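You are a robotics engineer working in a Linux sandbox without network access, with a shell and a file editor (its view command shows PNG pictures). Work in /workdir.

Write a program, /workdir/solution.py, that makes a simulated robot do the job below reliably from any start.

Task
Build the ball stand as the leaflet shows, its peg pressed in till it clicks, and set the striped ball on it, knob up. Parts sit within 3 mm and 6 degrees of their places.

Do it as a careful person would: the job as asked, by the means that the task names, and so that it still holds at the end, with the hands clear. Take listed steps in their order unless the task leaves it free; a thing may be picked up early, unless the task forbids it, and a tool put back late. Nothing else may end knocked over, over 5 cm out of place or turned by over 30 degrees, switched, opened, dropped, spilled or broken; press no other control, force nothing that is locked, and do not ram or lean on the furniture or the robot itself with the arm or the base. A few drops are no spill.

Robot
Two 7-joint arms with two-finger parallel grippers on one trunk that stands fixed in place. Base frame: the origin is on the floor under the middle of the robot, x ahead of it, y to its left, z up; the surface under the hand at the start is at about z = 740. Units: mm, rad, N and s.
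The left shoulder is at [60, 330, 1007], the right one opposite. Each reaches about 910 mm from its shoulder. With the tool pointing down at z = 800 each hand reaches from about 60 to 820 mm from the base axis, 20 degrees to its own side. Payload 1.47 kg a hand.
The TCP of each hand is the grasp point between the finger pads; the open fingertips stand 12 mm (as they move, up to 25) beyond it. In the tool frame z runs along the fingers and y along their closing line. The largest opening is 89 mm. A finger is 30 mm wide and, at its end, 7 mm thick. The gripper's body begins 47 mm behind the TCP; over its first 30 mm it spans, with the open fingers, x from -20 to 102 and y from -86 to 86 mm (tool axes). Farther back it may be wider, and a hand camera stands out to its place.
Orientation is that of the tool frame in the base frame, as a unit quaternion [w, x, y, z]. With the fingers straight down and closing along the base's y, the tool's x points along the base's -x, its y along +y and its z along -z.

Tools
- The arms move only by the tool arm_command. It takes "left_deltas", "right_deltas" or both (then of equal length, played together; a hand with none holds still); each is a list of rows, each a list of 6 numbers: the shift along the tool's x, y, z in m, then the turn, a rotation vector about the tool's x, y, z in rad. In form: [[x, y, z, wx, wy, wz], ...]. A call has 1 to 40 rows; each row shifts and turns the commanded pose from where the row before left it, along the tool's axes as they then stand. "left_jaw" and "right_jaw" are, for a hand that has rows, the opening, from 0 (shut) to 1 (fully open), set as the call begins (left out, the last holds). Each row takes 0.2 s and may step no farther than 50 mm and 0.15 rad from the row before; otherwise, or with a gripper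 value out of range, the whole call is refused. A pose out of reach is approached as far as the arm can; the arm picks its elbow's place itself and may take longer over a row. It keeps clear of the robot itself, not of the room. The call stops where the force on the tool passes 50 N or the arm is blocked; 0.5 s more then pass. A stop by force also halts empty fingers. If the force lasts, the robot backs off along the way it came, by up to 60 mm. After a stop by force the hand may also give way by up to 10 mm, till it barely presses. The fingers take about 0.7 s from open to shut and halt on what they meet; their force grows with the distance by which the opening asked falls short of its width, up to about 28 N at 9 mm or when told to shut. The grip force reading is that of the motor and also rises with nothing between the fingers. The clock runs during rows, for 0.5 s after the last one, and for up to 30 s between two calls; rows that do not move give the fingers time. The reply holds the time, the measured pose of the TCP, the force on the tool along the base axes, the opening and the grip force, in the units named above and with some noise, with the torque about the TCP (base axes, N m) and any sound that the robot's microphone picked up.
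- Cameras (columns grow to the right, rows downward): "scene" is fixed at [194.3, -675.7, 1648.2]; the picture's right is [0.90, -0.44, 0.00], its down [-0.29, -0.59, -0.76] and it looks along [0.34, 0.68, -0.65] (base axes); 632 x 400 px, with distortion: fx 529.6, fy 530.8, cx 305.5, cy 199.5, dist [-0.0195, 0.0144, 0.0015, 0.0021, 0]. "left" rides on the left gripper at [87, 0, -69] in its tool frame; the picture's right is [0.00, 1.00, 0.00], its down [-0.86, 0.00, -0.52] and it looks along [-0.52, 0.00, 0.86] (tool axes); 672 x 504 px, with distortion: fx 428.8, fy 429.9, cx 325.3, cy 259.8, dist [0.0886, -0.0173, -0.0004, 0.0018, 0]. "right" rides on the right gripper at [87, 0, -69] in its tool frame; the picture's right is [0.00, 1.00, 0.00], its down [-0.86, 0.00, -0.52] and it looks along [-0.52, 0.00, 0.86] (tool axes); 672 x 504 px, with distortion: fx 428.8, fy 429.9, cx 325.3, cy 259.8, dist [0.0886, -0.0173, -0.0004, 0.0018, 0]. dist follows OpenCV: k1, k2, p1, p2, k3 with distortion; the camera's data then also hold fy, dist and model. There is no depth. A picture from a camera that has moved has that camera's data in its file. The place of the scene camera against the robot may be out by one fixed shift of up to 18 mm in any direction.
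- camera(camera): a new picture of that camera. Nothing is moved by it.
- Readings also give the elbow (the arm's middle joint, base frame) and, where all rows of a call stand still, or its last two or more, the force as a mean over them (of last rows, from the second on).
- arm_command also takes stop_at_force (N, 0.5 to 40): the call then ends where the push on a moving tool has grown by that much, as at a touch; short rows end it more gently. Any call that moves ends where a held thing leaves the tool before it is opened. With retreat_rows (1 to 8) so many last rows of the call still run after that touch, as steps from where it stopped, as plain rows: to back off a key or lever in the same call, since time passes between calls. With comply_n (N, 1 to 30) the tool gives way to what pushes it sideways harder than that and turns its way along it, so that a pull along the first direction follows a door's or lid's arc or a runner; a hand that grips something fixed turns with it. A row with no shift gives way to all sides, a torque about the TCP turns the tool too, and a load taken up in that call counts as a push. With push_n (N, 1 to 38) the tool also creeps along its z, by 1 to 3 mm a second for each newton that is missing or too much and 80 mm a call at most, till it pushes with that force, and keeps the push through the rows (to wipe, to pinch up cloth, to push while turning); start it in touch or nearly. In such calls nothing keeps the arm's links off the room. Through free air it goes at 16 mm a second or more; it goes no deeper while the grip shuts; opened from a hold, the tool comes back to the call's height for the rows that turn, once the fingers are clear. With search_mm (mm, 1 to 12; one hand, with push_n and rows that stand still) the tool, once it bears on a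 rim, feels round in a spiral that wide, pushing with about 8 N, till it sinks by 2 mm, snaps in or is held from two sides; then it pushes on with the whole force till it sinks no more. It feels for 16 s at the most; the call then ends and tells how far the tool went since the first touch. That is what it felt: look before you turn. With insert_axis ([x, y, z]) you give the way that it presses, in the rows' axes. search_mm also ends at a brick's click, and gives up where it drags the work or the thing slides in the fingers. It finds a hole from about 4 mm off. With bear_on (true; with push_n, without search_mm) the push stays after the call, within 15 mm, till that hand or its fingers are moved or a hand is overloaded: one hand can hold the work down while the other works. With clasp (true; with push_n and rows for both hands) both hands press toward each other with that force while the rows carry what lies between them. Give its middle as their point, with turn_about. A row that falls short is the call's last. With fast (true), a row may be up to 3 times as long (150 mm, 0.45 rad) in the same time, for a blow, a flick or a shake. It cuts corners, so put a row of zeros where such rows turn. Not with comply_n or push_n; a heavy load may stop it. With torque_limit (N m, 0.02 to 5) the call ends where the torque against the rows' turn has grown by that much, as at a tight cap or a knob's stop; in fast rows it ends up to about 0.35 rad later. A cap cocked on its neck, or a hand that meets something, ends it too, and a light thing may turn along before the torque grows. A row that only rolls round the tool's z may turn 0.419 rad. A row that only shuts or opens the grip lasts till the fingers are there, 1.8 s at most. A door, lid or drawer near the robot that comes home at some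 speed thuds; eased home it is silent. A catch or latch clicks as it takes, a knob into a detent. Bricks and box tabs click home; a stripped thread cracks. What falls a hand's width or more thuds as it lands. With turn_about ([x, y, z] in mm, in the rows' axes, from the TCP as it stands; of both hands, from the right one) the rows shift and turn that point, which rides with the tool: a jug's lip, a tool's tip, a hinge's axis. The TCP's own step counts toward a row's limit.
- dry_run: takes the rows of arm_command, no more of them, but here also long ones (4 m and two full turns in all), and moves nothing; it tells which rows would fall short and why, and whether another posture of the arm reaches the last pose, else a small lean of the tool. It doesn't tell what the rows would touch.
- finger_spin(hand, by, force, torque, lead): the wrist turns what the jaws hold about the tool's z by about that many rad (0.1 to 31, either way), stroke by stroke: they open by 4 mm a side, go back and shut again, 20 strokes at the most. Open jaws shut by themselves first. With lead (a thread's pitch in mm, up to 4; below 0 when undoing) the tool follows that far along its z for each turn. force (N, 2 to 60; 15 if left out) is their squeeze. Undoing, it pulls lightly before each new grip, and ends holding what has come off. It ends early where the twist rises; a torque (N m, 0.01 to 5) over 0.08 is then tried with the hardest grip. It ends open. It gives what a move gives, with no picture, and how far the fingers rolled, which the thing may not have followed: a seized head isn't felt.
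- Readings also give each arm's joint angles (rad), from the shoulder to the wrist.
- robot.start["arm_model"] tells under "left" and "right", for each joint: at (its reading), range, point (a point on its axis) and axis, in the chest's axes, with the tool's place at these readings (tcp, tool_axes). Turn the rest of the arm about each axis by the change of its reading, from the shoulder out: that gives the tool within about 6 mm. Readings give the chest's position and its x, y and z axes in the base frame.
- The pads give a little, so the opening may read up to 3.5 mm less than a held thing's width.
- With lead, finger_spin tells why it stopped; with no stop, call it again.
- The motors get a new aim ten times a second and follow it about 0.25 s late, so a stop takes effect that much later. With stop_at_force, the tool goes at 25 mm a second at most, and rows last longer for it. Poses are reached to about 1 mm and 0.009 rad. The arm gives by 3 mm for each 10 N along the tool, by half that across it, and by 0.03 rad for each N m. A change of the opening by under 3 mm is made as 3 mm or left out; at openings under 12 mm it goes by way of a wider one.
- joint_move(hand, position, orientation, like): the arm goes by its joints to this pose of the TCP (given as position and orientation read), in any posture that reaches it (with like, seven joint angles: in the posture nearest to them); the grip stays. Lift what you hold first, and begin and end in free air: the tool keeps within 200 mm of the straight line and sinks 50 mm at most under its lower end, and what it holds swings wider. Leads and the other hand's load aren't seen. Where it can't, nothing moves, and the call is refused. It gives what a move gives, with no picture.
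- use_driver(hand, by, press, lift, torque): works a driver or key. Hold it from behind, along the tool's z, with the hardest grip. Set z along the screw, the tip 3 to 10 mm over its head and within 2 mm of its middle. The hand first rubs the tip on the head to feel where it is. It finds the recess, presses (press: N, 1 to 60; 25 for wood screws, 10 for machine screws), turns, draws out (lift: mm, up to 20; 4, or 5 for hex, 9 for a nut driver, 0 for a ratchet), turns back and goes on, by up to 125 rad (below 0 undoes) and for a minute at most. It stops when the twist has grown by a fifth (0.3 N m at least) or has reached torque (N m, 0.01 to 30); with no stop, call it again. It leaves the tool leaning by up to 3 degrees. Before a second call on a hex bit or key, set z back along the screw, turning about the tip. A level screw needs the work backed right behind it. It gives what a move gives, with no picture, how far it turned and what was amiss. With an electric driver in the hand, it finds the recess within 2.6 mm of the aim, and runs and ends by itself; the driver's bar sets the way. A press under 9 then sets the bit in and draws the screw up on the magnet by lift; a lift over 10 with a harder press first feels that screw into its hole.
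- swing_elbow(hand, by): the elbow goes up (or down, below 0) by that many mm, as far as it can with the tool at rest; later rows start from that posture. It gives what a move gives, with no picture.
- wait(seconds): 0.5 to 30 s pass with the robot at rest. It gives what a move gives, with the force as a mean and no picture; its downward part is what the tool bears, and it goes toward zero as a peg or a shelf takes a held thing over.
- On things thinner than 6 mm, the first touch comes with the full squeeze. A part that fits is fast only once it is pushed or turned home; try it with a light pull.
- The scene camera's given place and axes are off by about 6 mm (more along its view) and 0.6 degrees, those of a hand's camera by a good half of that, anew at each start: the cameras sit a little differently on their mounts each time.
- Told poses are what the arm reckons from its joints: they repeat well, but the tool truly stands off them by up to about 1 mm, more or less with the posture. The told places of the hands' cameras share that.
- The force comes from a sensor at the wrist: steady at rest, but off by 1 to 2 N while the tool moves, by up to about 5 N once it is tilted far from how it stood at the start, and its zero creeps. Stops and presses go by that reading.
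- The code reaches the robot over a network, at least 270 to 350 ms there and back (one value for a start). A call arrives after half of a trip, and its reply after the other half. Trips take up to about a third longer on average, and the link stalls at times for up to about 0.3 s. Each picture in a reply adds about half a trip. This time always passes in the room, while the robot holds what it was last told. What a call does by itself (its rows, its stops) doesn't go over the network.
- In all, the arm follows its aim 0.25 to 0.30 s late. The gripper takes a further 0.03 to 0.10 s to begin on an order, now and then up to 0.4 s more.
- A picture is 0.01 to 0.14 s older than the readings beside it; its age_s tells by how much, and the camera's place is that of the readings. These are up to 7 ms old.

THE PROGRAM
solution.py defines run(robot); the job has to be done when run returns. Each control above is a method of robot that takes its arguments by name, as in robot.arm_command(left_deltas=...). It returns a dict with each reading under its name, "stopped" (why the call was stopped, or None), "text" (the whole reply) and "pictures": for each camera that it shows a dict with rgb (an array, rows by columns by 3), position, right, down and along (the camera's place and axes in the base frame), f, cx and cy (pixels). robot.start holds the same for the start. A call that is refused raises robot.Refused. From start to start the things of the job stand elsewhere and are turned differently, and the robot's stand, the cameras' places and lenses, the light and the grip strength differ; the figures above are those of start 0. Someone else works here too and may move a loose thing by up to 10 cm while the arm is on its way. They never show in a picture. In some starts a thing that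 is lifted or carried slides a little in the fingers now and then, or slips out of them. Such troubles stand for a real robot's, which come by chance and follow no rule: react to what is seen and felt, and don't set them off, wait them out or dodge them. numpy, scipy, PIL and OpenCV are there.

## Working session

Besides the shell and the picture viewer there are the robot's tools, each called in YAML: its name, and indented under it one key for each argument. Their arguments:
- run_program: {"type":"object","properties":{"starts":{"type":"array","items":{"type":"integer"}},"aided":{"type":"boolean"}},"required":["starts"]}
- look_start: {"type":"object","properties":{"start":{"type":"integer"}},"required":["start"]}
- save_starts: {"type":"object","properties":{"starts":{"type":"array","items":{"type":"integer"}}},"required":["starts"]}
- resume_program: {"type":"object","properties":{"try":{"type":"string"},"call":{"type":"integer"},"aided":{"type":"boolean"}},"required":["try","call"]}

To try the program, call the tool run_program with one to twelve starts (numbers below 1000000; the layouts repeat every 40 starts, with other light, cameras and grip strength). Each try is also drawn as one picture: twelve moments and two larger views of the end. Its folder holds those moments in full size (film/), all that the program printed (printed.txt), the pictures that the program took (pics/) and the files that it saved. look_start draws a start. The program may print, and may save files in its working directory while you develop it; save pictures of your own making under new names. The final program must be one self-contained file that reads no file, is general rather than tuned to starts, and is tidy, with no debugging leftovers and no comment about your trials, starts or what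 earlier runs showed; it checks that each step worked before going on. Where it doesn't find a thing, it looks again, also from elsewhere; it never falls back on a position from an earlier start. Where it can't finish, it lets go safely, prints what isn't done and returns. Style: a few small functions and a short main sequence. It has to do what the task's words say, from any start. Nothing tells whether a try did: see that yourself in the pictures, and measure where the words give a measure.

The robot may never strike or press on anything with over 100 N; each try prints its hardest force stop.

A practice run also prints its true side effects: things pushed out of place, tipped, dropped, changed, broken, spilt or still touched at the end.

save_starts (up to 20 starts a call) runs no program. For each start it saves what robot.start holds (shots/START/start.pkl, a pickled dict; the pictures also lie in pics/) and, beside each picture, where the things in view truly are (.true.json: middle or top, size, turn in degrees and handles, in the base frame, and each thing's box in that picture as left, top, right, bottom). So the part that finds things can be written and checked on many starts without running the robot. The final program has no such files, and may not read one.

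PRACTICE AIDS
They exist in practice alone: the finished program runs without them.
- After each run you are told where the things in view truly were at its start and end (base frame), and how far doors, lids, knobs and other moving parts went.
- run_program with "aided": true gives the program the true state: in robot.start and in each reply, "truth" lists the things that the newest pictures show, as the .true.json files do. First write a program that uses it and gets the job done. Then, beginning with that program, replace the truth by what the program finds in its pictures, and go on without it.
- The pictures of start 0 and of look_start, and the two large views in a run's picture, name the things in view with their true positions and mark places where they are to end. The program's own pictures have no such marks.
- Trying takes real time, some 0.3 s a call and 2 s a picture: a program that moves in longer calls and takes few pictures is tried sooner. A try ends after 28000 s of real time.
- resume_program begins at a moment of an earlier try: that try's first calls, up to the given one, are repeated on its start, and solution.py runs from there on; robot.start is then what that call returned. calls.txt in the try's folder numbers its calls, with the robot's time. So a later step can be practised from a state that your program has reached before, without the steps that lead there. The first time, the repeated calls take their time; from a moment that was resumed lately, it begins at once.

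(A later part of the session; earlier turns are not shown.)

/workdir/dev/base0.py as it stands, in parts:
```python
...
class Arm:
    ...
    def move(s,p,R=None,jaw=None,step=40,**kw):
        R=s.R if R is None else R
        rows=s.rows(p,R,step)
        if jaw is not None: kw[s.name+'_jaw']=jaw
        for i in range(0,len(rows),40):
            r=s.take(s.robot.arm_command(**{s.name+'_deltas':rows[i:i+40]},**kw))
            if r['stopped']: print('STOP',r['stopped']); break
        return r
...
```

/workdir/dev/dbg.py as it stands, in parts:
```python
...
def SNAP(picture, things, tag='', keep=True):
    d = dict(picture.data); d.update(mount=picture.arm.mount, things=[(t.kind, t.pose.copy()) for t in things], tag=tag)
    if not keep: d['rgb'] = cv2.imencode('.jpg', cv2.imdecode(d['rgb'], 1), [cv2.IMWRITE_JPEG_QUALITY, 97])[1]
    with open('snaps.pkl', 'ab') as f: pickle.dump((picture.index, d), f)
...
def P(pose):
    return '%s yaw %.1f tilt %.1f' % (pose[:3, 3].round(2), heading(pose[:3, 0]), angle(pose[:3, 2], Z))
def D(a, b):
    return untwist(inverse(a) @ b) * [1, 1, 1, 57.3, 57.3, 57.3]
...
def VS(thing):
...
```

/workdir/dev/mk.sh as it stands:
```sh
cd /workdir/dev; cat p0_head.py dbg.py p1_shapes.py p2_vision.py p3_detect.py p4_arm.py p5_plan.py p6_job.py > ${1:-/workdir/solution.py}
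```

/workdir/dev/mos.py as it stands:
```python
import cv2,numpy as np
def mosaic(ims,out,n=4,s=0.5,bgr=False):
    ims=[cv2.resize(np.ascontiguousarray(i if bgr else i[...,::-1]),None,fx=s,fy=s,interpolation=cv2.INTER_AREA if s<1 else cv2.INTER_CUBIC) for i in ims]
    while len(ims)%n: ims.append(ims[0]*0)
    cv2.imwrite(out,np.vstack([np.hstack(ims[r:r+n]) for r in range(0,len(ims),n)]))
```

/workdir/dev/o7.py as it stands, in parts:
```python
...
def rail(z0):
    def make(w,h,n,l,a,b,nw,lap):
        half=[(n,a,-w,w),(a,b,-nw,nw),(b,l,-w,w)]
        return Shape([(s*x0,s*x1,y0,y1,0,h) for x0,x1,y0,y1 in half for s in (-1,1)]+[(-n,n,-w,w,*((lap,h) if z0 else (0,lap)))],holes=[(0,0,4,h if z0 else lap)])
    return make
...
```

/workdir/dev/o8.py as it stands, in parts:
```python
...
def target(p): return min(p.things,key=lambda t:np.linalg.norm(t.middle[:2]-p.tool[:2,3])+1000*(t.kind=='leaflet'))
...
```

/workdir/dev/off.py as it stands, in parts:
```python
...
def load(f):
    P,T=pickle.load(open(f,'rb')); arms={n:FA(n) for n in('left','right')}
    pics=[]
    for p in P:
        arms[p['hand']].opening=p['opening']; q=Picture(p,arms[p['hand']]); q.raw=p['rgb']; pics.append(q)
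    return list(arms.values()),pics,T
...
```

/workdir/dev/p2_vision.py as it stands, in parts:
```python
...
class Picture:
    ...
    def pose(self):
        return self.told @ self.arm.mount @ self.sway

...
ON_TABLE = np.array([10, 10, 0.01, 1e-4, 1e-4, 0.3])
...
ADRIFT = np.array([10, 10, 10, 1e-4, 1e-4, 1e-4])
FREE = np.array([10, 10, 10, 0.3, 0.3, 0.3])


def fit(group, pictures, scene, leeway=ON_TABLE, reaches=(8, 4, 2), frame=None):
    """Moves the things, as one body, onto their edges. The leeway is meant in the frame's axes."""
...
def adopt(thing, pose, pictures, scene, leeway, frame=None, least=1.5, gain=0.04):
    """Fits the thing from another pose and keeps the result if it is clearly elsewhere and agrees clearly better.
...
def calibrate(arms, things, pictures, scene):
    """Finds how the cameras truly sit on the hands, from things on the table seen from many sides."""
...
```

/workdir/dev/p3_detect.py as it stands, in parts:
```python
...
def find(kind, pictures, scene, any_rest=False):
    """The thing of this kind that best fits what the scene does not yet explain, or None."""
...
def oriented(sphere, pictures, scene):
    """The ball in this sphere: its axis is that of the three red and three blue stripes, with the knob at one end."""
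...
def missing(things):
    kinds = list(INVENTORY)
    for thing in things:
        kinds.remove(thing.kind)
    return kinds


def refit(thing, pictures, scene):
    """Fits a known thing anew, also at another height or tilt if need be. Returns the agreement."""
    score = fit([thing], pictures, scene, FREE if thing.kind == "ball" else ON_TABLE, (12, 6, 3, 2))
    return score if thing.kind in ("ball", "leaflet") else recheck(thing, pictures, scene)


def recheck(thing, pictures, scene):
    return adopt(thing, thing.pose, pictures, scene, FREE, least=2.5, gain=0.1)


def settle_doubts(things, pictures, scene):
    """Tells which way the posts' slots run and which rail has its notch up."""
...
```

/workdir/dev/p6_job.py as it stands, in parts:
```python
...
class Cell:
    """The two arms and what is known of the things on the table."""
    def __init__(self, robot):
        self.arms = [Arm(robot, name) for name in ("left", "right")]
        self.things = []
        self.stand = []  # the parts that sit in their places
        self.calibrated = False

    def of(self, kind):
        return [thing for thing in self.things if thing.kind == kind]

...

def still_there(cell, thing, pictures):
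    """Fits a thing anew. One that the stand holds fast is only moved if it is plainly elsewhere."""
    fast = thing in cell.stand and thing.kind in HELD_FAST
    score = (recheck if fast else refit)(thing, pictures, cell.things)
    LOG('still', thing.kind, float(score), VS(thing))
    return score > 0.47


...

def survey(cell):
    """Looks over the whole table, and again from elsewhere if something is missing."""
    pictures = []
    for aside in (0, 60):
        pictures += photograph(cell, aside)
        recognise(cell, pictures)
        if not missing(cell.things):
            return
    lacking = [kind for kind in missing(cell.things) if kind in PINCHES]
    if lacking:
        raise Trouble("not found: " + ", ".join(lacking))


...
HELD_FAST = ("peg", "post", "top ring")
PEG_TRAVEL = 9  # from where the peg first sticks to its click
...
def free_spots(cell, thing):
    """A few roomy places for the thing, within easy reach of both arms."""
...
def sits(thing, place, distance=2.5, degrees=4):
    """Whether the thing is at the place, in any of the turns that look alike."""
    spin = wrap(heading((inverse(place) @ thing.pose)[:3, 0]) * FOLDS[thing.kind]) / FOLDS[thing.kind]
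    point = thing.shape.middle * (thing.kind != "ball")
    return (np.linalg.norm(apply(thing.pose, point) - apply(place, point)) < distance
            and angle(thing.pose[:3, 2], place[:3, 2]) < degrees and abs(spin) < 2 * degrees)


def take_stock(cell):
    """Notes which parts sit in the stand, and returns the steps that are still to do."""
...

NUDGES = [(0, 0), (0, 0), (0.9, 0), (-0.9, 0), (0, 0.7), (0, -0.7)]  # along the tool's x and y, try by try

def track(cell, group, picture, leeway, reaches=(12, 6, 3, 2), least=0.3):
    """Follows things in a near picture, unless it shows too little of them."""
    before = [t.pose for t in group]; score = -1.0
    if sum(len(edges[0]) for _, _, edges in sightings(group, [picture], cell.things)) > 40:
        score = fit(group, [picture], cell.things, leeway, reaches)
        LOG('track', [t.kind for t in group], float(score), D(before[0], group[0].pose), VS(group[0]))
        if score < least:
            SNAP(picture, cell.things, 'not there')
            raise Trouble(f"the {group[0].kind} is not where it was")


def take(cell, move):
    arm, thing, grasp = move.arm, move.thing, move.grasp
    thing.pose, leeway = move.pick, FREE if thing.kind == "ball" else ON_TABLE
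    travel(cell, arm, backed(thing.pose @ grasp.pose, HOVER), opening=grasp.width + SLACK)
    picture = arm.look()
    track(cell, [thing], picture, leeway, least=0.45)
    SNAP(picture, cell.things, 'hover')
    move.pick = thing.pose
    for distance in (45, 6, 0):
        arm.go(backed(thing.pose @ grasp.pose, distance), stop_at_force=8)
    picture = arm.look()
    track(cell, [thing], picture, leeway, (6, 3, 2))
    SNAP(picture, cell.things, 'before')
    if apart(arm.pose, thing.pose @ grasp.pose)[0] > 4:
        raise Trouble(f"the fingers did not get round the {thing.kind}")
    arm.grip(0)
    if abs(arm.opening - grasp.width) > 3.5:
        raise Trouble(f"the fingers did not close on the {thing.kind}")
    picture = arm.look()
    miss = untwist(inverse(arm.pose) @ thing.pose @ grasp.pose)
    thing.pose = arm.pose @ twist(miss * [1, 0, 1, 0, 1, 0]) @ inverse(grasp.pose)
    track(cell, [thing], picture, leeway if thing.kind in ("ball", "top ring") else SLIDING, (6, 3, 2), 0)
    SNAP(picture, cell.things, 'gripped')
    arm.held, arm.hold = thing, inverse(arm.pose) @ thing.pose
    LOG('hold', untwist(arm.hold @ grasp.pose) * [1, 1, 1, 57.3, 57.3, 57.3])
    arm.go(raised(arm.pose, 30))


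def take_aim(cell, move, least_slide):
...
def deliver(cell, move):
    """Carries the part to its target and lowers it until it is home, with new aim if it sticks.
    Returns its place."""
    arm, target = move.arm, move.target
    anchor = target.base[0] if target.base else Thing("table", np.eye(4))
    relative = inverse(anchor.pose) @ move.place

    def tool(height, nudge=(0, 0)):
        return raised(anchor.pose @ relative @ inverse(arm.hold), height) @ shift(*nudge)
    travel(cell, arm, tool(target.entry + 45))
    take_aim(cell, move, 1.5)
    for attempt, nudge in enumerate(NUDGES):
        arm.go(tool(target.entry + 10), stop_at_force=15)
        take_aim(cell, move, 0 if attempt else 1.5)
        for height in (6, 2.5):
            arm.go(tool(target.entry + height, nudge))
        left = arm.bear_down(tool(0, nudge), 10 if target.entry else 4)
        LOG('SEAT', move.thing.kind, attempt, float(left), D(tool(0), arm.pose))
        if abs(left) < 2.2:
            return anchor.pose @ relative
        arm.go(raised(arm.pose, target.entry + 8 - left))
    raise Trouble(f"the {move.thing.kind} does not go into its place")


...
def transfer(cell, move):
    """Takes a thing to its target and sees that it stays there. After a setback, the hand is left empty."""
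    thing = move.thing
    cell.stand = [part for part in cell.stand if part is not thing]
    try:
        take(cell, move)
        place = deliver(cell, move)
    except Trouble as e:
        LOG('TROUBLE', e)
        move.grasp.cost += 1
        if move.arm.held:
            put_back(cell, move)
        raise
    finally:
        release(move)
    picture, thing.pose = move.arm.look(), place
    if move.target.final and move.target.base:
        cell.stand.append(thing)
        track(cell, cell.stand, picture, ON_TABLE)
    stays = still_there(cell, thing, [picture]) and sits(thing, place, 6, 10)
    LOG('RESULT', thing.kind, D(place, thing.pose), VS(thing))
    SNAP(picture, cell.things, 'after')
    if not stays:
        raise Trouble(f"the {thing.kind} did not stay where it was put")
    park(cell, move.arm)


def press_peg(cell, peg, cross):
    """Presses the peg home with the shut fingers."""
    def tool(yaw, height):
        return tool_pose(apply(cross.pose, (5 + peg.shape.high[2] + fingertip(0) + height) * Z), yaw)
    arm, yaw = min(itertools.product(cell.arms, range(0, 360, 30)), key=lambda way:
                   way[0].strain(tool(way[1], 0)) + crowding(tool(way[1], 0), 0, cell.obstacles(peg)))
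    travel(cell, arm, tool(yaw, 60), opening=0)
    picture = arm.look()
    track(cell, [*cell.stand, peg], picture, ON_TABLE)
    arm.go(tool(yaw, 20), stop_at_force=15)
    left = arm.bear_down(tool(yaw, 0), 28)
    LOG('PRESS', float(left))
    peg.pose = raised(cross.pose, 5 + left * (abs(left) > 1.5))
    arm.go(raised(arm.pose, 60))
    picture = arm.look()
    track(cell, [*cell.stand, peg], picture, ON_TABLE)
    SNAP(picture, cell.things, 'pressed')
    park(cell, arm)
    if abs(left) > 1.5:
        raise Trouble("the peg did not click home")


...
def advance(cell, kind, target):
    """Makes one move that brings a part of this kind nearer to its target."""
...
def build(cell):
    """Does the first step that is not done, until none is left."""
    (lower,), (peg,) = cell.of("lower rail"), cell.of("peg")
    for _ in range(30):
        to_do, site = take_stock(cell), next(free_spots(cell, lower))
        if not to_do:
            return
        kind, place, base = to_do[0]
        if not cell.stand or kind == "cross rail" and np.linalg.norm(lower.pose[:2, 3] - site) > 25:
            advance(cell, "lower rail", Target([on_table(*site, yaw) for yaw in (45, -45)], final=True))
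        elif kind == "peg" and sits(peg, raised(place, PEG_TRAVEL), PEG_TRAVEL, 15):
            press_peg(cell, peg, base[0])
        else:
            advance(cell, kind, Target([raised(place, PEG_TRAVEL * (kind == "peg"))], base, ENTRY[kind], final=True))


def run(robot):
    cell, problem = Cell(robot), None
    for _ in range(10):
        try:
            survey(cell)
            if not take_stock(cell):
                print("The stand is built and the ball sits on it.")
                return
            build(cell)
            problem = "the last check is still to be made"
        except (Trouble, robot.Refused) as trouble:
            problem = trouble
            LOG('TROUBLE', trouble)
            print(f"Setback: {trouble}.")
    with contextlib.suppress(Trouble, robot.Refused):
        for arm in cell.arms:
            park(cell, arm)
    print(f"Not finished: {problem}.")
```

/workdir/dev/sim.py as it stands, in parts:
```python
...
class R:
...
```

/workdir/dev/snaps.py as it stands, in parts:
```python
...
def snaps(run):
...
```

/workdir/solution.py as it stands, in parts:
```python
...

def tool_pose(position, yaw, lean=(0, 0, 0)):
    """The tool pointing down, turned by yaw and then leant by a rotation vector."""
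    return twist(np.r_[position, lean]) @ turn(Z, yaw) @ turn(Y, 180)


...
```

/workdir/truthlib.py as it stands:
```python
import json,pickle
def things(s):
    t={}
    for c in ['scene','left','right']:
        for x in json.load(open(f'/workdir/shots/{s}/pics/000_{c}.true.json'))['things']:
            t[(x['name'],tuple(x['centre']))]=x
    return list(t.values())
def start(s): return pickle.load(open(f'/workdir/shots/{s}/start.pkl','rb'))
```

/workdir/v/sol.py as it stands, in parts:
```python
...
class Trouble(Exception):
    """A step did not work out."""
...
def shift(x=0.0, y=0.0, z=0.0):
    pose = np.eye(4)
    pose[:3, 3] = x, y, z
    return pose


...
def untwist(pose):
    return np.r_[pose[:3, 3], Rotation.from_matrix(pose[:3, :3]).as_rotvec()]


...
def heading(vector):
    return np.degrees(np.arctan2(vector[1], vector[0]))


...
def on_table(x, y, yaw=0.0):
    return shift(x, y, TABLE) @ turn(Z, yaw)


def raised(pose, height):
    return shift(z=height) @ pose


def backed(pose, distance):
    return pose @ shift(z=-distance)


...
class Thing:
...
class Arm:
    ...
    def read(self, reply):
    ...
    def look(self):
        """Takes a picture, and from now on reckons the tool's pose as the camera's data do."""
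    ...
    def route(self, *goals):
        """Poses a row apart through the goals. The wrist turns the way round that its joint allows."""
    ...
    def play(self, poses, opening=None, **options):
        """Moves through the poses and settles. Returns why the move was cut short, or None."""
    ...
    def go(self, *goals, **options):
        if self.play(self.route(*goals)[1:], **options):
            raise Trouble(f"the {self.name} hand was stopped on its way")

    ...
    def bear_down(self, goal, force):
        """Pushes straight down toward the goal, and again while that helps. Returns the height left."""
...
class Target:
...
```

```bash
cd /workdir; cp -r dev dev_014; python - <<'E'
def sub(p,pairs):
    s=open(p).read()
    for a,b in pairs:
        assert s.count(a)==1,(p,a,s.count(a))
        s=s.replace(a,b)
    open(p,'w').write(s)
sub('dev/p2_vision.py',[('FREE = np.array([10, 10, 10, 0.3, 0.3, 0.3])','FREE = np.array([10, 10, 10, 0.3, 0.3, 0.3])\nFIXED = np.array([0.01, 0.01, 0.01, 1e-4, 1e-4, 1e-4])')])
sub('dev/p3_detect.py',[('''    score = fit([thing], pictures, scene, FREE if thing.kind == "ball" else ON_TABLE, (12, 6, 3, 2))
    return score if thing.kind in ("ball", "leaflet") else recheck(thing, pictures, scene)
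''','''    score = fit([thing], pictures, scene, FREE if thing.kind == "ball" else ON_TABLE, (12, 6, 3, 2))
    if thing.kind == "ball":
        turned = oriented(Thing("sphere", shift(*thing.pose[:3, 3])), pictures, [t for t in scene if t is not thing])
        return adopt(thing, turned.pose, pictures, scene, FREE, gain=0.015)
    return score if thing.kind == "leaflet" else recheck(thing, pictures, scene)
''')])
s=open('dev/p6_job.py').read()
old=s[s.index("def still_there"):s.index("def survey")]
new='''def still_there(cell, pictures):
    """Fits the known things anew and returns those that the pictures confirm.

    Parts that the stand hides count as confirmed with it, and those it holds fast only move if plainly elsewhere.
    """
    hidden = ("peg", "post") if any(part.kind == "top ring" for part in cell.stand) else ("peg",)
    intact = cell.stand and fit(cell.stand, pictures, cell.things, ON_TABLE, (12, 6, 3, 2)) > 0.6
    for thing in cell.things:
        fast = intact and thing in cell.stand and thing.kind in HELD_FAST
        if thing.kind == "leaflet" or fast and thing.kind in hidden:
            yield thing
        elif STILL(thing, (recheck if fast else refit)(thing, pictures, cell.things)) > 0.47:
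            yield thing


def find_on_stand(cell, kind, pictures):
    """Looks for a part above the lower rail, where the search of the table does not reach."""
    heights = {"peg": (5 + PEG_TRAVEL, 5), "top ring": (74,), "ball": (116,)}.get(kind, ())
    trials = [Thing(kind, rail.pose @ shift(z=height)) for rail in cell.of("lower rail") for height in heights]
    scores = [refit(trial, pictures, cell.things) for trial in trials]
    return [trials[np.argmax(scores)]] if max(scores, default=0) > 0.6 else []


def recognise(cell, pictures):
    """Brings what is known of the things up to date with the pictures."""
    cell.things = list(still_there(cell, pictures))
    cell.stand, found = [part for part in cell.stand if part in cell.things], []
    for kind in missing(cell.things):
        thing = find(kind, pictures, cell.things + found, any_rest=cell.calibrated)
        found += [thing] if thing else []
    cell.things += found
    parts = [thing for thing in found if thing.kind not in ("ball", "leaflet")]
    if not cell.calibrated and len(parts) > 3:
        calibrate(cell.arms, parts, pictures, cell.things)
        cell.calibrated = True
        for arm in cell.arms: LOG('mount', untwist(arm.mount) * [1, 1, 1, 57.3, 57.3, 57.3])
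    settle_doubts(found, pictures, cell.things)
    doubtful = [thing for thing in found if STILL(thing, refit(thing, pictures, cell.things)) < 0.5 and thing.kind != "leaflet"]
    cell.things = [thing for thing in cell.things if thing not in doubtful]
    for kind in missing(cell.things):
        cell.things += find_on_stand(cell, kind, pictures)
    for t in cell.things: LOG('THING', t.kind, P(t.pose), 'new' if t in found else '', VS(t))
    for p in pictures: SNAP(p, cell.things, 'survey', bool(missing(cell.things)) or len(_pics) > 20)


'''
sub('dev/p6_job.py',[(old,new),
('''        self.calibrated = False
''','''        self.site = None  # where the stand is built
        self.calibrated = False
'''),
('''    picture = arm.look()
    track(cell, [thing], picture, leeway, least=0.45)
    SNAP(picture, cell.things, 'hover')
    move.pick = thing.pose
    for distance in (45, 6, 0):
        arm.go(backed(thing.pose @ grasp.pose, distance), stop_at_force=8)
    picture = arm.look()
    track(cell, [thing], picture, leeway, (6, 3, 2))
    SNAP(picture, cell.things, 'before')
''','''    for distances in ((45,), (6, 0)):
        picture = arm.look()
        track(cell, [thing], picture, leeway, least=0.45)
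        SNAP(picture, cell.things, 'hover')
        for distance in distances:
            arm.go(backed(thing.pose @ grasp.pose, distance), stop_at_force=8)
    move.pick = thing.pose
    picture = arm.look()
    track(cell, [thing], picture, leeway, (6, 3, 2))
    SNAP(picture, cell.things, 'before')
'''),
('''    arm.go(raised(arm.pose, 30))
''','''    arm.go(raised(arm.pose, 30))
    DROP(cell, arm, thing)
'''),
('''        LOG('SEAT', move.thing.kind, attempt, float(left), D(tool(0), arm.pose))
        if abs(left) < 2.2:
''','''        if 2.2 < left < target.entry - 6 and move.thing.kind != "peg":
            left = arm.bear_down(tool(0), 22)
        LOG('SEAT', move.thing.kind, attempt, float(left), D(tool(0), arm.pose))
        if -2.5 < left < (6 if move.thing.kind == "peg" else 2.2):
'''),
('NUDGES = [(0, 0), (0, 0), (0.9, 0), (-0.9, 0), (0, 0.7), (0, -0.7)]','NUDGES = [(0, 0), (0, 0), (-1, 0), (1, 0), (0, 0.8), (0, -0.8), (-2, 0), (2, 0)]'),
('''    if move.target.final and move.target.base:
        cell.stand.append(thing)
        track(cell, cell.stand, picture, ON_TABLE)
    stays = still_there(cell, thing, [picture]) and sits(thing, place, 6, 10)
    LOG('RESULT', thing.kind, D(place, thing.pose), VS(thing))
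    SNAP(picture, cell.things, 'after')
    if not stays:
        raise Trouble(f"the {thing.kind} did not stay where it was put")
''','''    if move.target.final and move.target.base:
        track(cell, [*cell.stand, thing], picture, ON_TABLE)
    fast = move.target.final and thing.kind in HELD_FAST
    track(cell, [thing], picture, FREE if thing.kind == "ball" else FIXED if fast else ON_TABLE, least=0.45)
    LOG('RESULT', thing.kind, D(place, thing.pose), VS(thing))
    SNAP(picture, cell.things, 'after')
'''),
('raise Trouble(f"the {group[0].kind} is not where it was")','raise Trouble(f"the {group[0].kind} is not where it should be")'),
('peg.pose = raised(cross.pose, 5 + left * (abs(left) > 1.5))','peg.pose = raised(cross.pose, 5 + left * (abs(left) > 2.5))'),
('''    if abs(left) > 1.5:
''','''    if abs(left) > 2.5:
'''),
('''        to_do, site = take_stock(cell), next(free_spots(cell, lower))
''','''        to_do = take_stock(cell)
'''),
('''        if not cell.stand or kind == "cross rail" and np.linalg.norm(lower.pose[:2, 3] - site) > 25:
            advance(cell, "lower rail", Target([on_table(*site, yaw) for yaw in (45, -45)], final=True))
''','''        astray = cell.site is None or np.linalg.norm(lower.pose[:2, 3] - cell.site) > 25
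        if not cell.stand or kind == "cross rail" and astray:
            cell.site = next(free_spots(cell, lower))
            advance(cell, "lower rail", Target([on_table(*cell.site, yaw) for yaw in (45, -45)], final=True))
'''),
])
open('dev/dbg.py','a').write('''def STILL(thing, score):
    LOG('still', thing.kind, float(score), VS(thing)); return score
DROPS = []
def DROP(cell, arm, thing):
    if thing.kind in DROPS:
        DROPS.remove(thing.kind); arm.go(raised(arm.pose, 40)); arm.held = None
        arm.play(arm.route(shift(-30, 0, 60) @ arm.pose)[1:], 60); LOG('DROPPED', thing.kind)
        raise Trouble('test drop of the ' + thing.kind)
''')
E
cat > dev/t9.py <<'E'
import sys
__name__='x'
exec(open('/workdir/dev/snaps.py').read())
S=snaps('014_start13'); idx=[i for i in S if S[i].tag=='survey']; 
pics=[S[i] for i in idx[16:32]]; things=pics[0].things; ball=[t for t in things if t.kind=='ball'][0]
LOG=print
print(P(ball.pose), heading(ball.pose[:3,2])); print(refit(ball,pics,things)); print(P(ball.pose), heading(ball.pose[:3,2]))
pickle.dump([(t.kind,t.pose) for t in things],open('/workdir/v/things13b.pkl','wb'))
E
sh dev/mk.sh; cat dev/off.py | head -20; cd v; python ../dev/t9.py
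```

```text
import pickle,glob,time,sys,os
import numpy as np
np.set_printoptions(suppress=True,precision=2,linewidth=150)
for f in ['p0_head','p1_shapes','p2_vision','p3_detect']:
    if os.path.exists(f'/workdir/dev/{f}.py'): exec(compile(open(f'/workdir/dev/{f}.py').read(),f,'exec'))
sys.path.insert(0,'/workdir');sys.path.insert(0,'/workdir/dev')
from mos import mosaic
import truthlib
class FA:
    def __init__(s,n): s.name=n;s.mount=np.eye(4);s.opening=88.8
def load(f):
    P,T=pickle.load(open(f,'rb')); arms={n:FA(n) for n in('left','right')}
    pics=[]
    for p in P:
        arms[p['hand']].opening=p['opening']; q=Picture(p,arms[p['hand']]); q.raw=p['rgb']; pics.append(q)
    return list(arms.values()),pics,T
KIND={'lower rail':'lower rail','cross rail':'cross rail','slotted post':'post','top ring':'top ring','peg block':'block','cork ring':'cork ring','locking peg':'peg','striped ball':'ball','leaflet':'leaflet'}
def from_truth(T):
    out=[]
    for t in T:Traceback (most recent call last):
  File "/workdir/v/../dev/t9.py", line 7, in <module>
    print(P(ball.pose), heading(ball.pose[:3,2])); print(refit(ball,pics,things)); print(P(ball.pose), heading(ball.pose[:3,2]))
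          ^
NameError: name 'P' is not defined
```

```bash
cd /workdir/v; sed -i 's/P(ball.pose)/ball.pose[:3,3], tilt(ball.pose)/g' ../dev/t9.py; python ../dev/t9.py; cat > ../dev/t10.py <<'E'
import sys,time
__name__='x'
exec(open('/workdir/dev/sim.py').read())
cell=Cell(R(13)); cell.things=[Thing(k,p) for k,p in pickle.load(open('/workdir/v/things13b.pkl','rb'))]
out=[]; build(cell); print(out)
E
python ../dev/t10.py
```

```text
[ 821.87 -398.48  787.18] 64.47457424094264 38.91437012964513
ball axis [np.float64(0.6138353209912396), np.float64(0.879789471018408)] [array([0.65, 0.53, 0.55]), array([-0.63, -0.53, -0.57])]Traceback (most recent call last):
  File "/workdir/v/../dev/t9.py", line 7, in <module>
    print(ball.pose[:3,3], tilt(ball.pose), heading(ball.pose[:3,2])); print(refit(ball,pics,things)); print(ball.pose[:3,3], tilt(ball.pose), heading(ball.pose[:3,2]))
                                                                             ~~~~~^^^^^^^^^^^^^^^^^^
  File "p3_detect", line 120, in refit
  File "p2_vision", line 178, in adopt
NameError: name 'D' is not defined
Traceback (most recent call last):
  File "/workdir/v/../dev/t10.py", line 4, in <module>
    cell=Cell(R(13)); cell.things=[Thing(k,p) for k,p in pickle.load(open('/workdir/v/things13b.pkl','rb'))]
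                                                                     ~~~~^^^^^^^^^^^^^^^^^^^^^^^^^^^^^^^^^
FileNotFoundError: [Errno 2] No such file or directory: '/workdir/v/things13b.pkl'
```

```bash
cd /workdir/v; echo "D=lambda a,b:untwist(inverse(a)@b); STILL=lambda t,s:s" >> ../dev/off.py; python ../dev/t9.py; python ../dev/t10.py
```

```text
[ 821.87 -398.48  787.18] 64.47457424094264 38.91437012964513
ball axis [np.float64(0.6138353209912396), np.float64(0.879789471018408)] [array([0.65, 0.53, 0.55]), array([-0.63, -0.53, -0.57])]
adopt ball 0.628727749275325 0.8807144420684744 148.6069070318553 [-0.49 -0.08  0.21 -3.04  0.01 -0.21]
0.8807144420684744
[ 821.77 -398.08  787.76] 124.70347361932755 -139.63897936551044
['Br~15(125>60)', 'Bl4(60>0)']
```

```bash
cd /workdir; python - <<'E'
import truthlib
keys={}
for n in (0,5,20):
    s=truthlib.start(n); keys[n]=round(float(s['pictures']['scene']['position'][0]),1)
print(keys)
s=open('dev/dbg.py').read()
s+='''def SETUP(robot):
    if round(float(robot.start['pictures']['scene']['position'][0]), 1) in %r:
        DROPS.extend(['lower rail', 'cross rail', 'peg', 'post', 'post', 'top ring', 'ball'])
''' % (list(keys.values()),)
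open('dev/dbg.py','w').write(s)
p='dev/p6_job.py'; s=open(p).read()
s=s.replace('''    cell, problem = Cell(robot), None
    for _ in range(10):''','''    cell, problem = Cell(robot), None
    SETUP(robot)
    for _ in range(12):''')
open(p,'w').write(s)
E
sh dev/mk.sh; python -c "import ast;ast.parse(open('solution.py').read())"
```

```text
{0: 194.3, 5: 237.0, 20: 507.3}
```

run_program:
  starts: [0,5,20,13,2,18]
  aided: true

```text
start 0: the program ran to its end; ended at 2369 s after 1021 calls; force stops 0; side effects: none; picture: runs/015_start0/film.png
truly, at the start (base frame, mm): lower rail middle [616.0, 132.0, 752.0], turned 19.0 degrees; cross rail middle [487.0, 150.0, 752.0], turned 78.0 degrees; slotted post middle [593.0, 197.0, 782.0], turned 15.0 degrees; slotted post middle [438.0, 300.0, 782.0], turned -117.0 degrees; slotted post middle [642.0, 213.0, 782.0], turned -109.0 degrees; slotted post middle [509.0, 322.0, 782.0], turned 32.0 degrees; top ring middle [676.0, -31.0, 745.0], turned -166.0 degrees; striped ball middle [633.0, -163.0, 801.0], turned 1.0 degrees; locking peg middle [811.0, -44.0, 748.0], turned -109.0 degrees; cork ring middle [575.0, -265.0, 747.0], turned -90.0 degrees
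truly, at the end (base frame, mm): lower rail middle [387.0, -217.0, 752.0], turned -139.0 degrees; cross rail middle [388.0, -217.0, 752.0], turned 131.0 degrees; slotted post middle [423.0, -258.0, 782.0], turned 131.0 degrees; slotted post middle [347.0, -252.0, 782.0], turned -139.0 degrees; top ring middle [388.0, -217.0, 819.0], turned -139.0 degrees; striped ball middle [388.0, -217.0, 869.0], turned 3.0 degrees
Setback: test drop of the lower rail.
Setback: test drop of the cross rail.
Setback: test drop of the peg.
Setback: test drop of the post.
Setback: test drop of the post.
Setback: the post has slid in the fingers.
Setback: the post does not go into its place.
Setback: test drop of the top ring.
Setback: test drop of the ball.
Setback: no grasp brings the ball to its place as things lie.
Setback: no grasp brings the ball to its place as things lie.
Not finished: no grasp brings the ball to its place as things lie.

start 5: the program ran to its end; ended at 10769 s after 6059 calls; force stops 0; side effects: none; picture: runs/015_start5/film.png
truly, at the start (base frame, mm): lower rail middle [549.0, 93.0, 752.0], turned 135.0 degrees; cross rail middle [458.0, 279.0, 752.0], turned 48.0 degrees; slotted post middle [644.0, 181.0, 782.0], turned -25.0 degrees; slotted post middle [530.0, 380.0, 782.0], turned -72.0 degrees; slotted post middle [552.0, 216.0, 782.0], turned -84.0 degrees; slotted post middle [675.0, 227.0, 782.0], turned 37.0 degrees; top ring middle [765.0, -83.0, 745.0], turned -39.0 degrees; striped ball middle [383.0, -25.0, 801.0], turned -71.0 degrees; locking peg middle [642.0, 116.0, 748.0], turned 126.0 degrees; peg block middle [525.0, -55.0, 752.0], turned -90.0 degrees; cork ring middle [575.0, -215.0, 747.0], turned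 -90.0 degrees
truly, at the end (base frame, mm): lower rail middle [388.0, -220.0, 752.0], turned -135.0 degrees; cross rail middle [447.0, 275.0, 752.0], turned 48.0 degrees; slotted post middle [468.0, -321.0, 782.0], turned 90.0 degrees; slotted post middle [499.0, 90.0, 782.0], turned 0.0 degrees; striped ball middle [383.0, -25.0, 801.0], turned -71.0 degrees; cork ring middle [575.0, -215.0, 747.0], turned -90.0 degrees
Setback: test drop of the lower rail.
Setback: test drop of the cross rail.
Setback: test drop of the post.
Setback: test drop of the post.
Not finished: the last check is still to be made.

start 20: the program ran to its end; ended at 2002 s after 794 calls; force stops 0; side effects: none; picture: runs/015_start20/film.png
truly, at the start (base frame, mm): lower rail middle [592.0, 87.0, 752.0], turned -151.0 degrees; cross rail middle [675.0, 358.0, 752.0], turned -57.0 degrees; slotted post middle [435.0, 71.0, 782.0], turned -37.0 degrees; slotted post middle [559.0, 239.0, 782.0], turned -101.0 degrees; slotted post middle [685.0, 184.0, 782.0], turned -97.0 degrees; slotted post middle [547.0, 201.0, 782.0], turned 1.0 degrees; top ring middle [777.0, -188.0, 745.0], turned -41.0 degrees; striped ball middle [643.0, -99.0, 801.0], turned -163.0 degrees; locking peg middle [538.0, -33.0, 748.0], turned -152.0 degrees; peg block middle [525.0, -155.0, 752.0], turned -90.0 degrees; cork ring middle [575.0, -315.0, 747.0], turned -90.0 degrees
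truly, at the end (base frame, mm): lower rail middle [384.0, -73.0, 752.0], turned 46.0 degrees; cross rail middle [384.0, -73.0, 752.0], turned -44.0 degrees; slotted post middle [421.0, -34.0, 782.0], turned 46.0 degrees; slotted post middle [423.0, -111.0, 782.0], turned -44.0 degrees; top ring middle [384.0, -72.0, 819.0], turned 46.0 degrees; striped ball middle [384.0, -72.0, 869.0], turned -163.0 degrees; cork ring middle [575.0, -315.0, 747.0], turned -90.0 degrees; peg block middle [525.0, -155.0, 752.0], turned -90.0 degrees
Setback: test drop of the lower rail.
Setback: test drop of the cross rail.
Setback: test drop of the peg.
Setback: test drop of the post.
Setback: test drop of the post.
Setback: test drop of the top ring.
Setback: test drop of the ball.
Setback: no grasp brings the ball to its place as things lie.
Setback: no grasp brings the ball to its place as things lie.
Setback: no grasp brings the ball to its place as things lie.
Setback: no grasp brings the ball to its place as things lie.
Not finished: no grasp brings the ball to its place as things lie.

start 13: the program ran to its end; ended at 1930 s after 764 calls; force stops 0; side effects: none; picture: runs/015_start13/film.png
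truly, at the start (base frame, mm): lower rail middle [690.0, 25.0, 752.0], turned 40.0 degrees; cross rail middle [434.0, 239.0, 752.0], turned -56.0 degrees; slotted post middle [603.0, 139.0, 782.0], turned -1.0 degrees; slotted post middle [558.0, 160.0, 782.0], turned -58.0 degrees; slotted post middle [704.0, 161.0, 782.0], turned -97.0 degrees; slotted post middle [613.0, 263.0, 782.0], turned 21.0 degrees; top ring middle [835.0, -220.0, 745.0], turned 35.0 degrees; striped ball middle [828.0, -418.0, 781.0], turned 161.0 degrees; locking peg middle [512.0, 113.0, 748.0], turned -44.0 degrees; peg block middle [525.0, -155.0, 752.0], turned -90.0 degrees; cork ring middle [575.0, -315.0, 747.0], turned -90.0 degrees
truly, at the end (base frame, mm): lower rail middle [416.0, -13.0, 752.0], turned 44.0 degrees; cross rail middle [416.0, -13.0, 752.0], turned -46.0 degrees; slotted post middle [377.0, -51.0, 782.0], turned -136.0 degrees; slotted post middle [378.0, 25.0, 782.0], turned -46.0 degrees; slotted post middle [455.0, 25.0, 782.0], turned 44.0 degrees; slotted post middle [454.0, -52.0, 782.0], turned -46.0 degrees; top ring middle [416.0, -13.0, 819.0], turned 45.0 degrees; striped ball middle [416.0, -13.0, 869.0], turned -2.0 degrees; cork ring middle [575.0, -315.0, 747.0], turned -90.0 degrees; peg block middle [525.0, -155.0, 752.0], turned -90.0 degrees
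Setback: no grasp brings the ball to its place as things lie.
Setback: no grasp brings the ball to its place as things lie.
Setback: no grasp brings the ball to its place as things lie.
Setback: no grasp brings the ball to its place as things lie.
Setback: no grasp brings the ball to its place as things lie.
Setback: no grasp brings the ball to its place as things lie.
Setback: no grasp brings the ball to its place as things lie.
Setback: no grasp brings the ball to its place as things lie.
Setback: no grasp brings the ball to its place as things lie.
Setback: no grasp brings the ball to its place as things lie.
Setback: no grasp brings the ball to its place as things lie.
Not finished: no grasp brings the ball to its place as things lie.

start 2: the program ran to its end; ended at 2190 s after 866 calls; force stops 0; side effects: none; picture: runs/015_start2/film.png
truly, at the start (base frame, mm): lower rail middle [561.0, -73.0, 752.0], turned -92.0 degrees; cross rail middle [445.0, -89.0, 752.0], turned -5.0 degrees; slotted post middle [475.0, -24.0, 782.0], turned 1.0 degrees; slotted post middle [539.0, 34.0, 782.0], turned -113.0 degrees; slotted post middle [657.0, 107.0, 782.0], turned -101.0 degrees; slotted post middle [619.0, 35.0, 782.0], turned -38.0 degrees; top ring middle [811.0, -189.0, 745.0], turned -157.0 degrees; striped ball middle [809.0, -183.0, 799.0], turned -52.0 degrees; locking peg middle [422.0, -159.0, 748.0], turned -15.0 degrees; peg block middle [525.0, -255.0, 752.0], turned -90.0 degrees; cork ring middle [575.0, -415.0, 747.0], turned -90.0 degrees
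truly, at the end (base frame, mm): lower rail middle [403.0, 123.0, 752.0], turned 45.0 degrees; cross rail middle [403.0, 123.0, 752.0], turned 135.0 degrees; slotted post middle [364.0, 161.0, 782.0], turned 135.0 degrees; slotted post middle [441.0, 161.0, 782.0], turned 45.0 degrees; slotted post middle [441.0, 85.0, 782.0], turned -45.0 degrees; top ring middle [403.0, 123.0, 819.0], turned 135.0 degrees; striped ball middle [403.0, 123.0, 869.0], turned -104.0 degrees; peg block middle [524.0, -265.0, 752.0], turned -103.0 degrees
Setback: the peg slipped out of the fingers.
Setback: the post slipped out of the fingers.
Setback: the post is not where it should be.
Setback: the post slipped out of the fingers.
Setback: the ball slipped out of the fingers.
Setback: no grasp brings the ball to its place as things lie.
Setback: no grasp brings the ball to its place as things lie.
Setback: no grasp brings the ball to its place as things lie.
Setback: no grasp brings the ball to its place as things lie.
Setback: no grasp brings the ball to its place as things lie.
Setback: no grasp brings the ball to its place as things lie.
Not finished: no grasp brings the ball to its place as things lie.

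start 18: the program ran to its end; ended at 1875 s after 755 calls; force stops 0; side effects: none; picture: runs/015_start18/film.png
truly, at the start (base frame, mm): lower rail middle [622.0, 31.0, 752.0], turned -106.0 degrees; cross rail middle [499.0, 224.0, 752.0], turned 90.0 degrees; slotted post middle [543.0, 135.0, 782.0], turned -29.0 degrees; slotted post middle [645.0, 332.0, 782.0], turned -67.0 degrees; slotted post middle [703.0, 210.0, 782.0], turned -126.0 degrees; slotted post middle [552.0, 222.0, 782.0], turned 18.0 degrees; top ring middle [655.0, -152.0, 745.0], turned -83.0 degrees; striped ball middle [869.0, -48.0, 801.0], turned 112.0 degrees; locking peg middle [742.0, -11.0, 748.0], turned 166.0 degrees; peg block middle [525.0, -105.0, 752.0], turned -90.0 degrees; cork ring middle [575.0, -265.0, 747.0], turned -90.0 degrees
truly, at the end (base frame, mm): lower rail middle [671.0, 168.0, 752.0], turned 144.0 degrees; cross rail middle [671.0, 168.0, 752.0], turned -126.0 degrees; slotted post middle [639.0, 124.0, 782.0], turned 54.0 degrees; slotted post middle [627.0, 199.0, 782.0], turned 144.0 degrees; slotted post middle [703.0, 211.0, 782.0], turned -126.0 degrees; top ring middle [672.0, 168.0, 819.0], turned -36.0 degrees; striped ball middle [672.0, 168.0, 869.0], turned 142.0 degrees
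Setback: the lower rail slipped out of the fingers.
Setback: the peg slipped out of the fingers.
Setback: the peg slipped out of the fingers.
Setback: the post has slid in the fingers.
Setback: no grasp brings the ball to its place as things lie.
Setback: no grasp brings the ball to its place as things lie.
Setback: no grasp brings the ball to its place as things lie.
Setback: no grasp brings the ball to its place as things lie.
Setback: no grasp brings the ball to its place as things lie.
Setback: no grasp brings the ball to its place as things lie.
Setback: no grasp brings the ball to its place as things lie.
Not finished: no grasp brings the ball to its place as things lie.
```

```bash
cd /workdir; grep "ball" runs/015_start13/log.txt | grep -v "find\|track\|held" | sed -n '14,34p' | cut -c1-190; echo; grep "MOVE\|TROUBLE" runs/015_start5/log.txt | head -24 | cut -c1-140
```

```text
1169 SEAT ball 0 3.96 [-3.24  0.01 -2.29  0.19  0.09 -0.09]
1175 adopt ball 0.45 0.44 3.31 [ 0.52  0.   -2.9   0.   -0.43 -0.  ]
1186 SEAT ball 1 3.76 [-2.75 -0.3  -2.57  0.19  0.09 -0.08]
1191 adopt ball 0.43 0.47 1.86 [-0.   -0.    1.72 -0.    0.17  0.  ]
1201 SEAT ball 2 2.97 [-3.65 -0.15 -1.45  0.17  0.11 -0.07]
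1208 adopt ball 0.43 0.5 1.19 [-0.04  0.    1.03  0.    0.19 -0.  ]
1222 SEAT ball 3 5.31 [-2.86  0.34 -3.67  0.19  0.25 -0.23]
1229 adopt ball 0.37 0.57 0.77 [ 0.12 -0.   -0.64 -0.   -0.15  0.  ]
1239 SEAT ball 4 3.72 [-2.48  0.69 -2.82  0.08  0.27 -0.17]
1245 adopt ball 0.51 0.53 0.14 [ 0.01 -0.   -0.1  -0.   -0.06  0.  ]
1255 SEAT ball 5 4.02 [-2.92 -0.89 -2.78 -0.1   0.08  0.08]
1260 adopt ball 0.59 0.68 1.36 [-0.07 -0.01 -1.2  -0.   -0.18  0.  ]
1270 SEAT ball 6 1.77 [-3.2  -0.46 -1.33  0.22 -0.01 -0.  ]
1277 RESULT ball [-0.62  0.31  1.38  0.58  0.74 -0.  ] | vs truth [-4.2  2.8  0.1] yaw -16.0 tilt 59.3/59.0
1282 MOVE ball left final cost 4.4 [411. -10. 856.] tilt 59 lean 29 -> [412. -11. 856.] tilt 0 lean 30
1314 adopt ball 0.69 0.7 0.87 [-0.11  0.    0.31  0.   -0.52 -0.  ]
1320 adopt ball 0.69 0.7 0.97 [-0.11  0.01  0.35  0.   -0.58 -0.  ]
1329 SEAT ball 0 0.33 [-0.1  -0.4  -0.32 -0.05 -0.07  0.1 ]
1337 RESULT ball [ 0.28 -0.47  0.21  0.13 -5.65 -0.34] | vs truth [-0.4  1.  -0.1] yaw -27.2 tilt 5.7/5.0
1344 MOVE ball left final cost 0.1 [416. -12. 856.] tilt 6 lean 6 -> [416. -12. 856.] tilt 0 lean 0
1371 adopt ball 0.77 0.77 0.03 [ 0.   -0.    0.03  0.    0.    0.  ]

 361 MOVE lower rail left final cost 0.0 [551.  94. 740.] tilt 0 lean 0 -> [ 390. -220.  740.] tilt 0 lean 0
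 397 TROUBLE test drop of the lower rail
 399 TROUBLE test drop of the lower rail
 575 MOVE lower rail left final cost 0.5 [548.  95. 740.] tilt 0 lean 0 -> [ 390. -220.  740.] tilt 0 lean 0
 639 MOVE cross rail left final cost 1.6 [459. 280. 740.] tilt 0 lean 0 -> [ 390. -220.  740.] tilt 0 lean 0
 661 TROUBLE test drop of the cross rail
 663 TROUBLE test drop of the cross rail
 831 MOVE post left stop cost 0.0 [554. 217. 740.] tilt 0 lean 0 -> [500.  90. 740.] tilt 0 lean 0
 879 TROUBLE test drop of the post
 882 TROUBLE test drop of the post
1029 MOVE post left stop cost 0.0 [532. 380. 740.] tilt 0 lean 0 -> [450. 110. 740.] tilt 0 lean 0
1081 TROUBLE test drop of the post
1084 TROUBLE test drop of the post
1208 MOVE post right stop cost 14.2 [554. 209. 749.] tilt 90 lean 50 -> [500.  90. 740.] tilt 0 lean 40
1289 MOVE post left stop cost 15.3 [528. 383. 749.] tilt 90 lean 40 -> [ 470. -320.  740.] tilt 0 lean 50
1350 MOVE post left stop cost 0.5 [500.  91. 740.] tilt 0 lean 10 -> [520. 160. 740.] tilt 0 lean 10
1401 MOVE post left stop cost 0.5 [521. 160. 740.] tilt 0 lean 10 -> [500.  90. 740.] tilt 0 lean 10
1443 MOVE post left stop cost 0.5 [501.  90. 740.] tilt 0 lean 10 -> [520. 160. 740.] tilt 0 lean 10
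1492 MOVE post left stop cost 0.5 [520. 160. 740.] tilt 0 lean 10 -> [500.  90. 740.] tilt 0 lean 10
1543 MOVE post left stop cost 0.5 [502.  89. 740.] tilt 0 lean 10 -> [520. 160. 740.] tilt 0 lean 10
1593 MOVE post left stop cost 0.5 [521. 160. 740.] tilt 0 lean 10 -> [500.  90. 740.] tilt 0 lean 10
1639 MOVE post left stop cost 0.5 [500.  90. 740.] tilt 0 lean 10 -> [520. 160. 740.] tilt 0 lean 10
1689 MOVE post left stop cost 0.5 [521. 160. 740.] tilt 0 lean 10 -> [500.  90. 740.] tilt 0 lean 10
1741 MOVE post left stop cost 0.5 [499.  89. 740.] tilt 0 lean 10 -> [520. 160. 740.] tilt 0 lean 10
```

```bash
cd /workdir; awk '$1>=663 && $1<=835' runs/015_start5/log.txt | grep -v "picture\|  call" | grep "rail\|dry" | cut -c1-200 | head -20; echo; awk '$1>=1371 && $1<=1560' runs/015_start13/log.txt | grep -v "picture\|  call" | grep "ball" | cut -c1-200 | head -14
```

```text
 663 TROUBLE test drop of the cross rail
 756 adopt cross rail 0.16 0.15 8.09 [ 0.36 -0.92 -4.24 -6.8   1.4   0.87]
 756 still cross rail 0.16 | vs truth [10.   2.  69.4] yaw 2.3 tilt 0.2/0.0
 789 adopt lower rail 0.9 0.9 0.97 [ 0.04 -0.01 -0.51 -0.28 -0.3  -0.04]
 789 still lower rail 0.9 | vs truth [ 1.6  0.9 -0. ] yaw -0.2 tilt 0.0/0.0
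 821 find cross rail [(0.89, [449.0, 276.0, 752.0]), (0.79, [449.0, 275.0, 752.0]), (0.49, [428.0, 252.0, 752.0]), (0.47, [447.0, 278.0, 750.0])]
 823 adopt cross rail 0.7 0.76 31.95 [  -0.17   -0.86   24.01 -180.01    0.26   -0.  ]
 825 adopt cross rail 0.76 0.78 1.11 [-0.03  0.18 -0.75  0.41  0.2   0.03]
 825 still cross rail 0.76 | vs truth [2.3 0.6 0. ] yaw 0.5 tilt 180.0/0.0
 825 THING lower rail [ 389.57 -219.13  739.99] yaw 44.8 tilt 0.0  | vs truth [ 1.6  0.9 -0. ] yaw -0.2 tilt 0.0/0.0
 825 THING cross rail [449.25 275.58 764.01] yaw 48.5 tilt 180.0 new | vs truth [2.3 0.6 0. ] yaw 0.5 tilt 180.0/0.0

1371 adopt ball 0.77 0.77 0.03 [ 0.   -0.    0.03  0.    0.    0.  ]
1379 adopt ball 0.78 0.78 0.07 [ 0.   -0.   -0.03 -0.    0.05  0.  ]
1388 SEAT ball 0 0.3 [ 0.06 -0.63 -0.3  -0.22  0.12  0.08]
1396 track ['lower rail', 'cross rail', 'peg', 'post', 'post', 'post', 'post', 'top ring', 'ball'] 0.84 [ 0.2   0.08  0.   -0.   -0.   -0.15] | vs truth [-1.3 -0.3 -0. ] yaw 0.4 tilt 0.0/0.0
1396 track ['ball'] 0.82 [ 0.21 -0.    0.01  0.14  0.2  -0.  ] | vs truth [-0.5  0.6 -0.3] yaw -27.9 tilt 0.2/1.0
1396 RESULT ball [-0.   -0.03  0.01  0.14  0.2  -0.15] | vs truth [-0.5  0.6 -0.3] yaw -27.9 tilt 0.2/1.0
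1492 ball axis [np.float64(0.7950842440415538), np.float64(0.8679370369907744)] [array([0.01, 0.01, 1.  ]), array([-0.02, -0.02, -1.  ])]
1492 adopt ball 0.79 0.86 148.67 [  0.02  -0.07   0.39 154.89 -88.97   3.79]
1492 still ball 0.86 | vs truth [  0.5   0.1 -25.8] yaw 2.0 tilt 177.8/1.0
1501 THING ball [415.39 -12.78 856.17] yaw 0.0 tilt 177.8  | vs truth [  0.5   0.1 -25.8] yaw 2.0 tilt 177.8/1.0
1520 TROUBLE no grasp brings the ball to its place as things lie
```

```bash
cd /workdir; for r in 015_start2 015_start18; do grep -v "picture\| find\|still\|THING\|adopt" runs/$r/log.txt | grep -B3 -A22 "LOST" | grep "LOST\|  call\|stopped\|_position\|heard\|hold" | cut -c1-210 | awk '/LOST/{n=0} {n++} /  call/&&n<8&&seen{next} /LOST/{seen=1} {print}' | sed 's/err \[[^]]*\]//' | head -36; done
```

```text
 645   call r 351.5 [ 442.6 -163.4  769.5]  F [0.5, -0.4, -0.5] open 15.5 24.9   
 646 hold [-0.26  0.26  0.25  0.   -0.11 -0.  ]
 648 LOST peg time_s: 353.5
left_position: [429.9, 479.8, 1030.3]
right_position: [443.1, -163.3, 799.8]
stopped in row 2 (right hand): the held thing left the tool; the commanded pose is now the measured one
1169 hold [-0.63 -0.19 -0.08  0.    0.02 -0.  ]
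1175 LOST post time_s: 722.2
left_position: [457.1, 32.0, 959.5]
right_position: [430.0, -479.7, 1030.2]
heard: thud
stopped in row 7 (left hand): the held thing left the tool; the commanded pose is now the measured one
1651 hold [-1.3  -0.06  1.38 -0.   -0.24 -0.  ]
1659 LOST post time_s: 1082.1
left_position: [420.8, -96.6, 938.9]
right_position: [430.0, -479.7, 1030.2]
heard: thud
stopped in row 11 (left hand): the held thing left the tool; the commanded pose is now the measured one
2092 hold [-0.64  0.87 -0.18  0.94 -0.22  0.  ]
2099 LOST ball time_s: 1411.0
left_position: [430.3, 479.9, 1030.1]
right_position: [464.7, -72.3, 997.7]
heard: thud
stopped in row 13 (right hand): the held thing left the tool; the commanded pose is now the measured one
 405 hold [-0.33 -0.38 -0.03  0.    0.31  0.  ]
 406   call l 142.6 [632.3  58.6 799.3]  F [0.2, 0.0, -0.5] open 20.0 27.5   
 410 LOST lower rail time_s: 145.6
left_position: [404.7, 51.2, 900.3]
right_position: [430.1, -480.4, 1029.9]
heard: thud
stopped in row 12 (left hand): the held thing left the tool; the commanded pose is now the measured one
 707 hold [-0.02 -0.07  0.08  0.    0.09 -0.  ]
 712 LOST peg time_s: 367.5
left_position: [430.4, 479.1, 1030.1]
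right_position: [677.0, -1.9, 920.4]
stopped in row 7 (right hand): the held thing left the tool; the commanded pose is now the measured one
 965 hold [ 1.14  0.72  0.69 -0.   -0.13  0.  ]
 973 LOST peg time_s: 545.9
left_position: [429.7, 479.5, 1029.8]
right_position: [492.7, 10.0, 919.6]
heard: thud
stopped in row 13 (right hand): the held thing left the tool; the commanded pose is now the measured one
```

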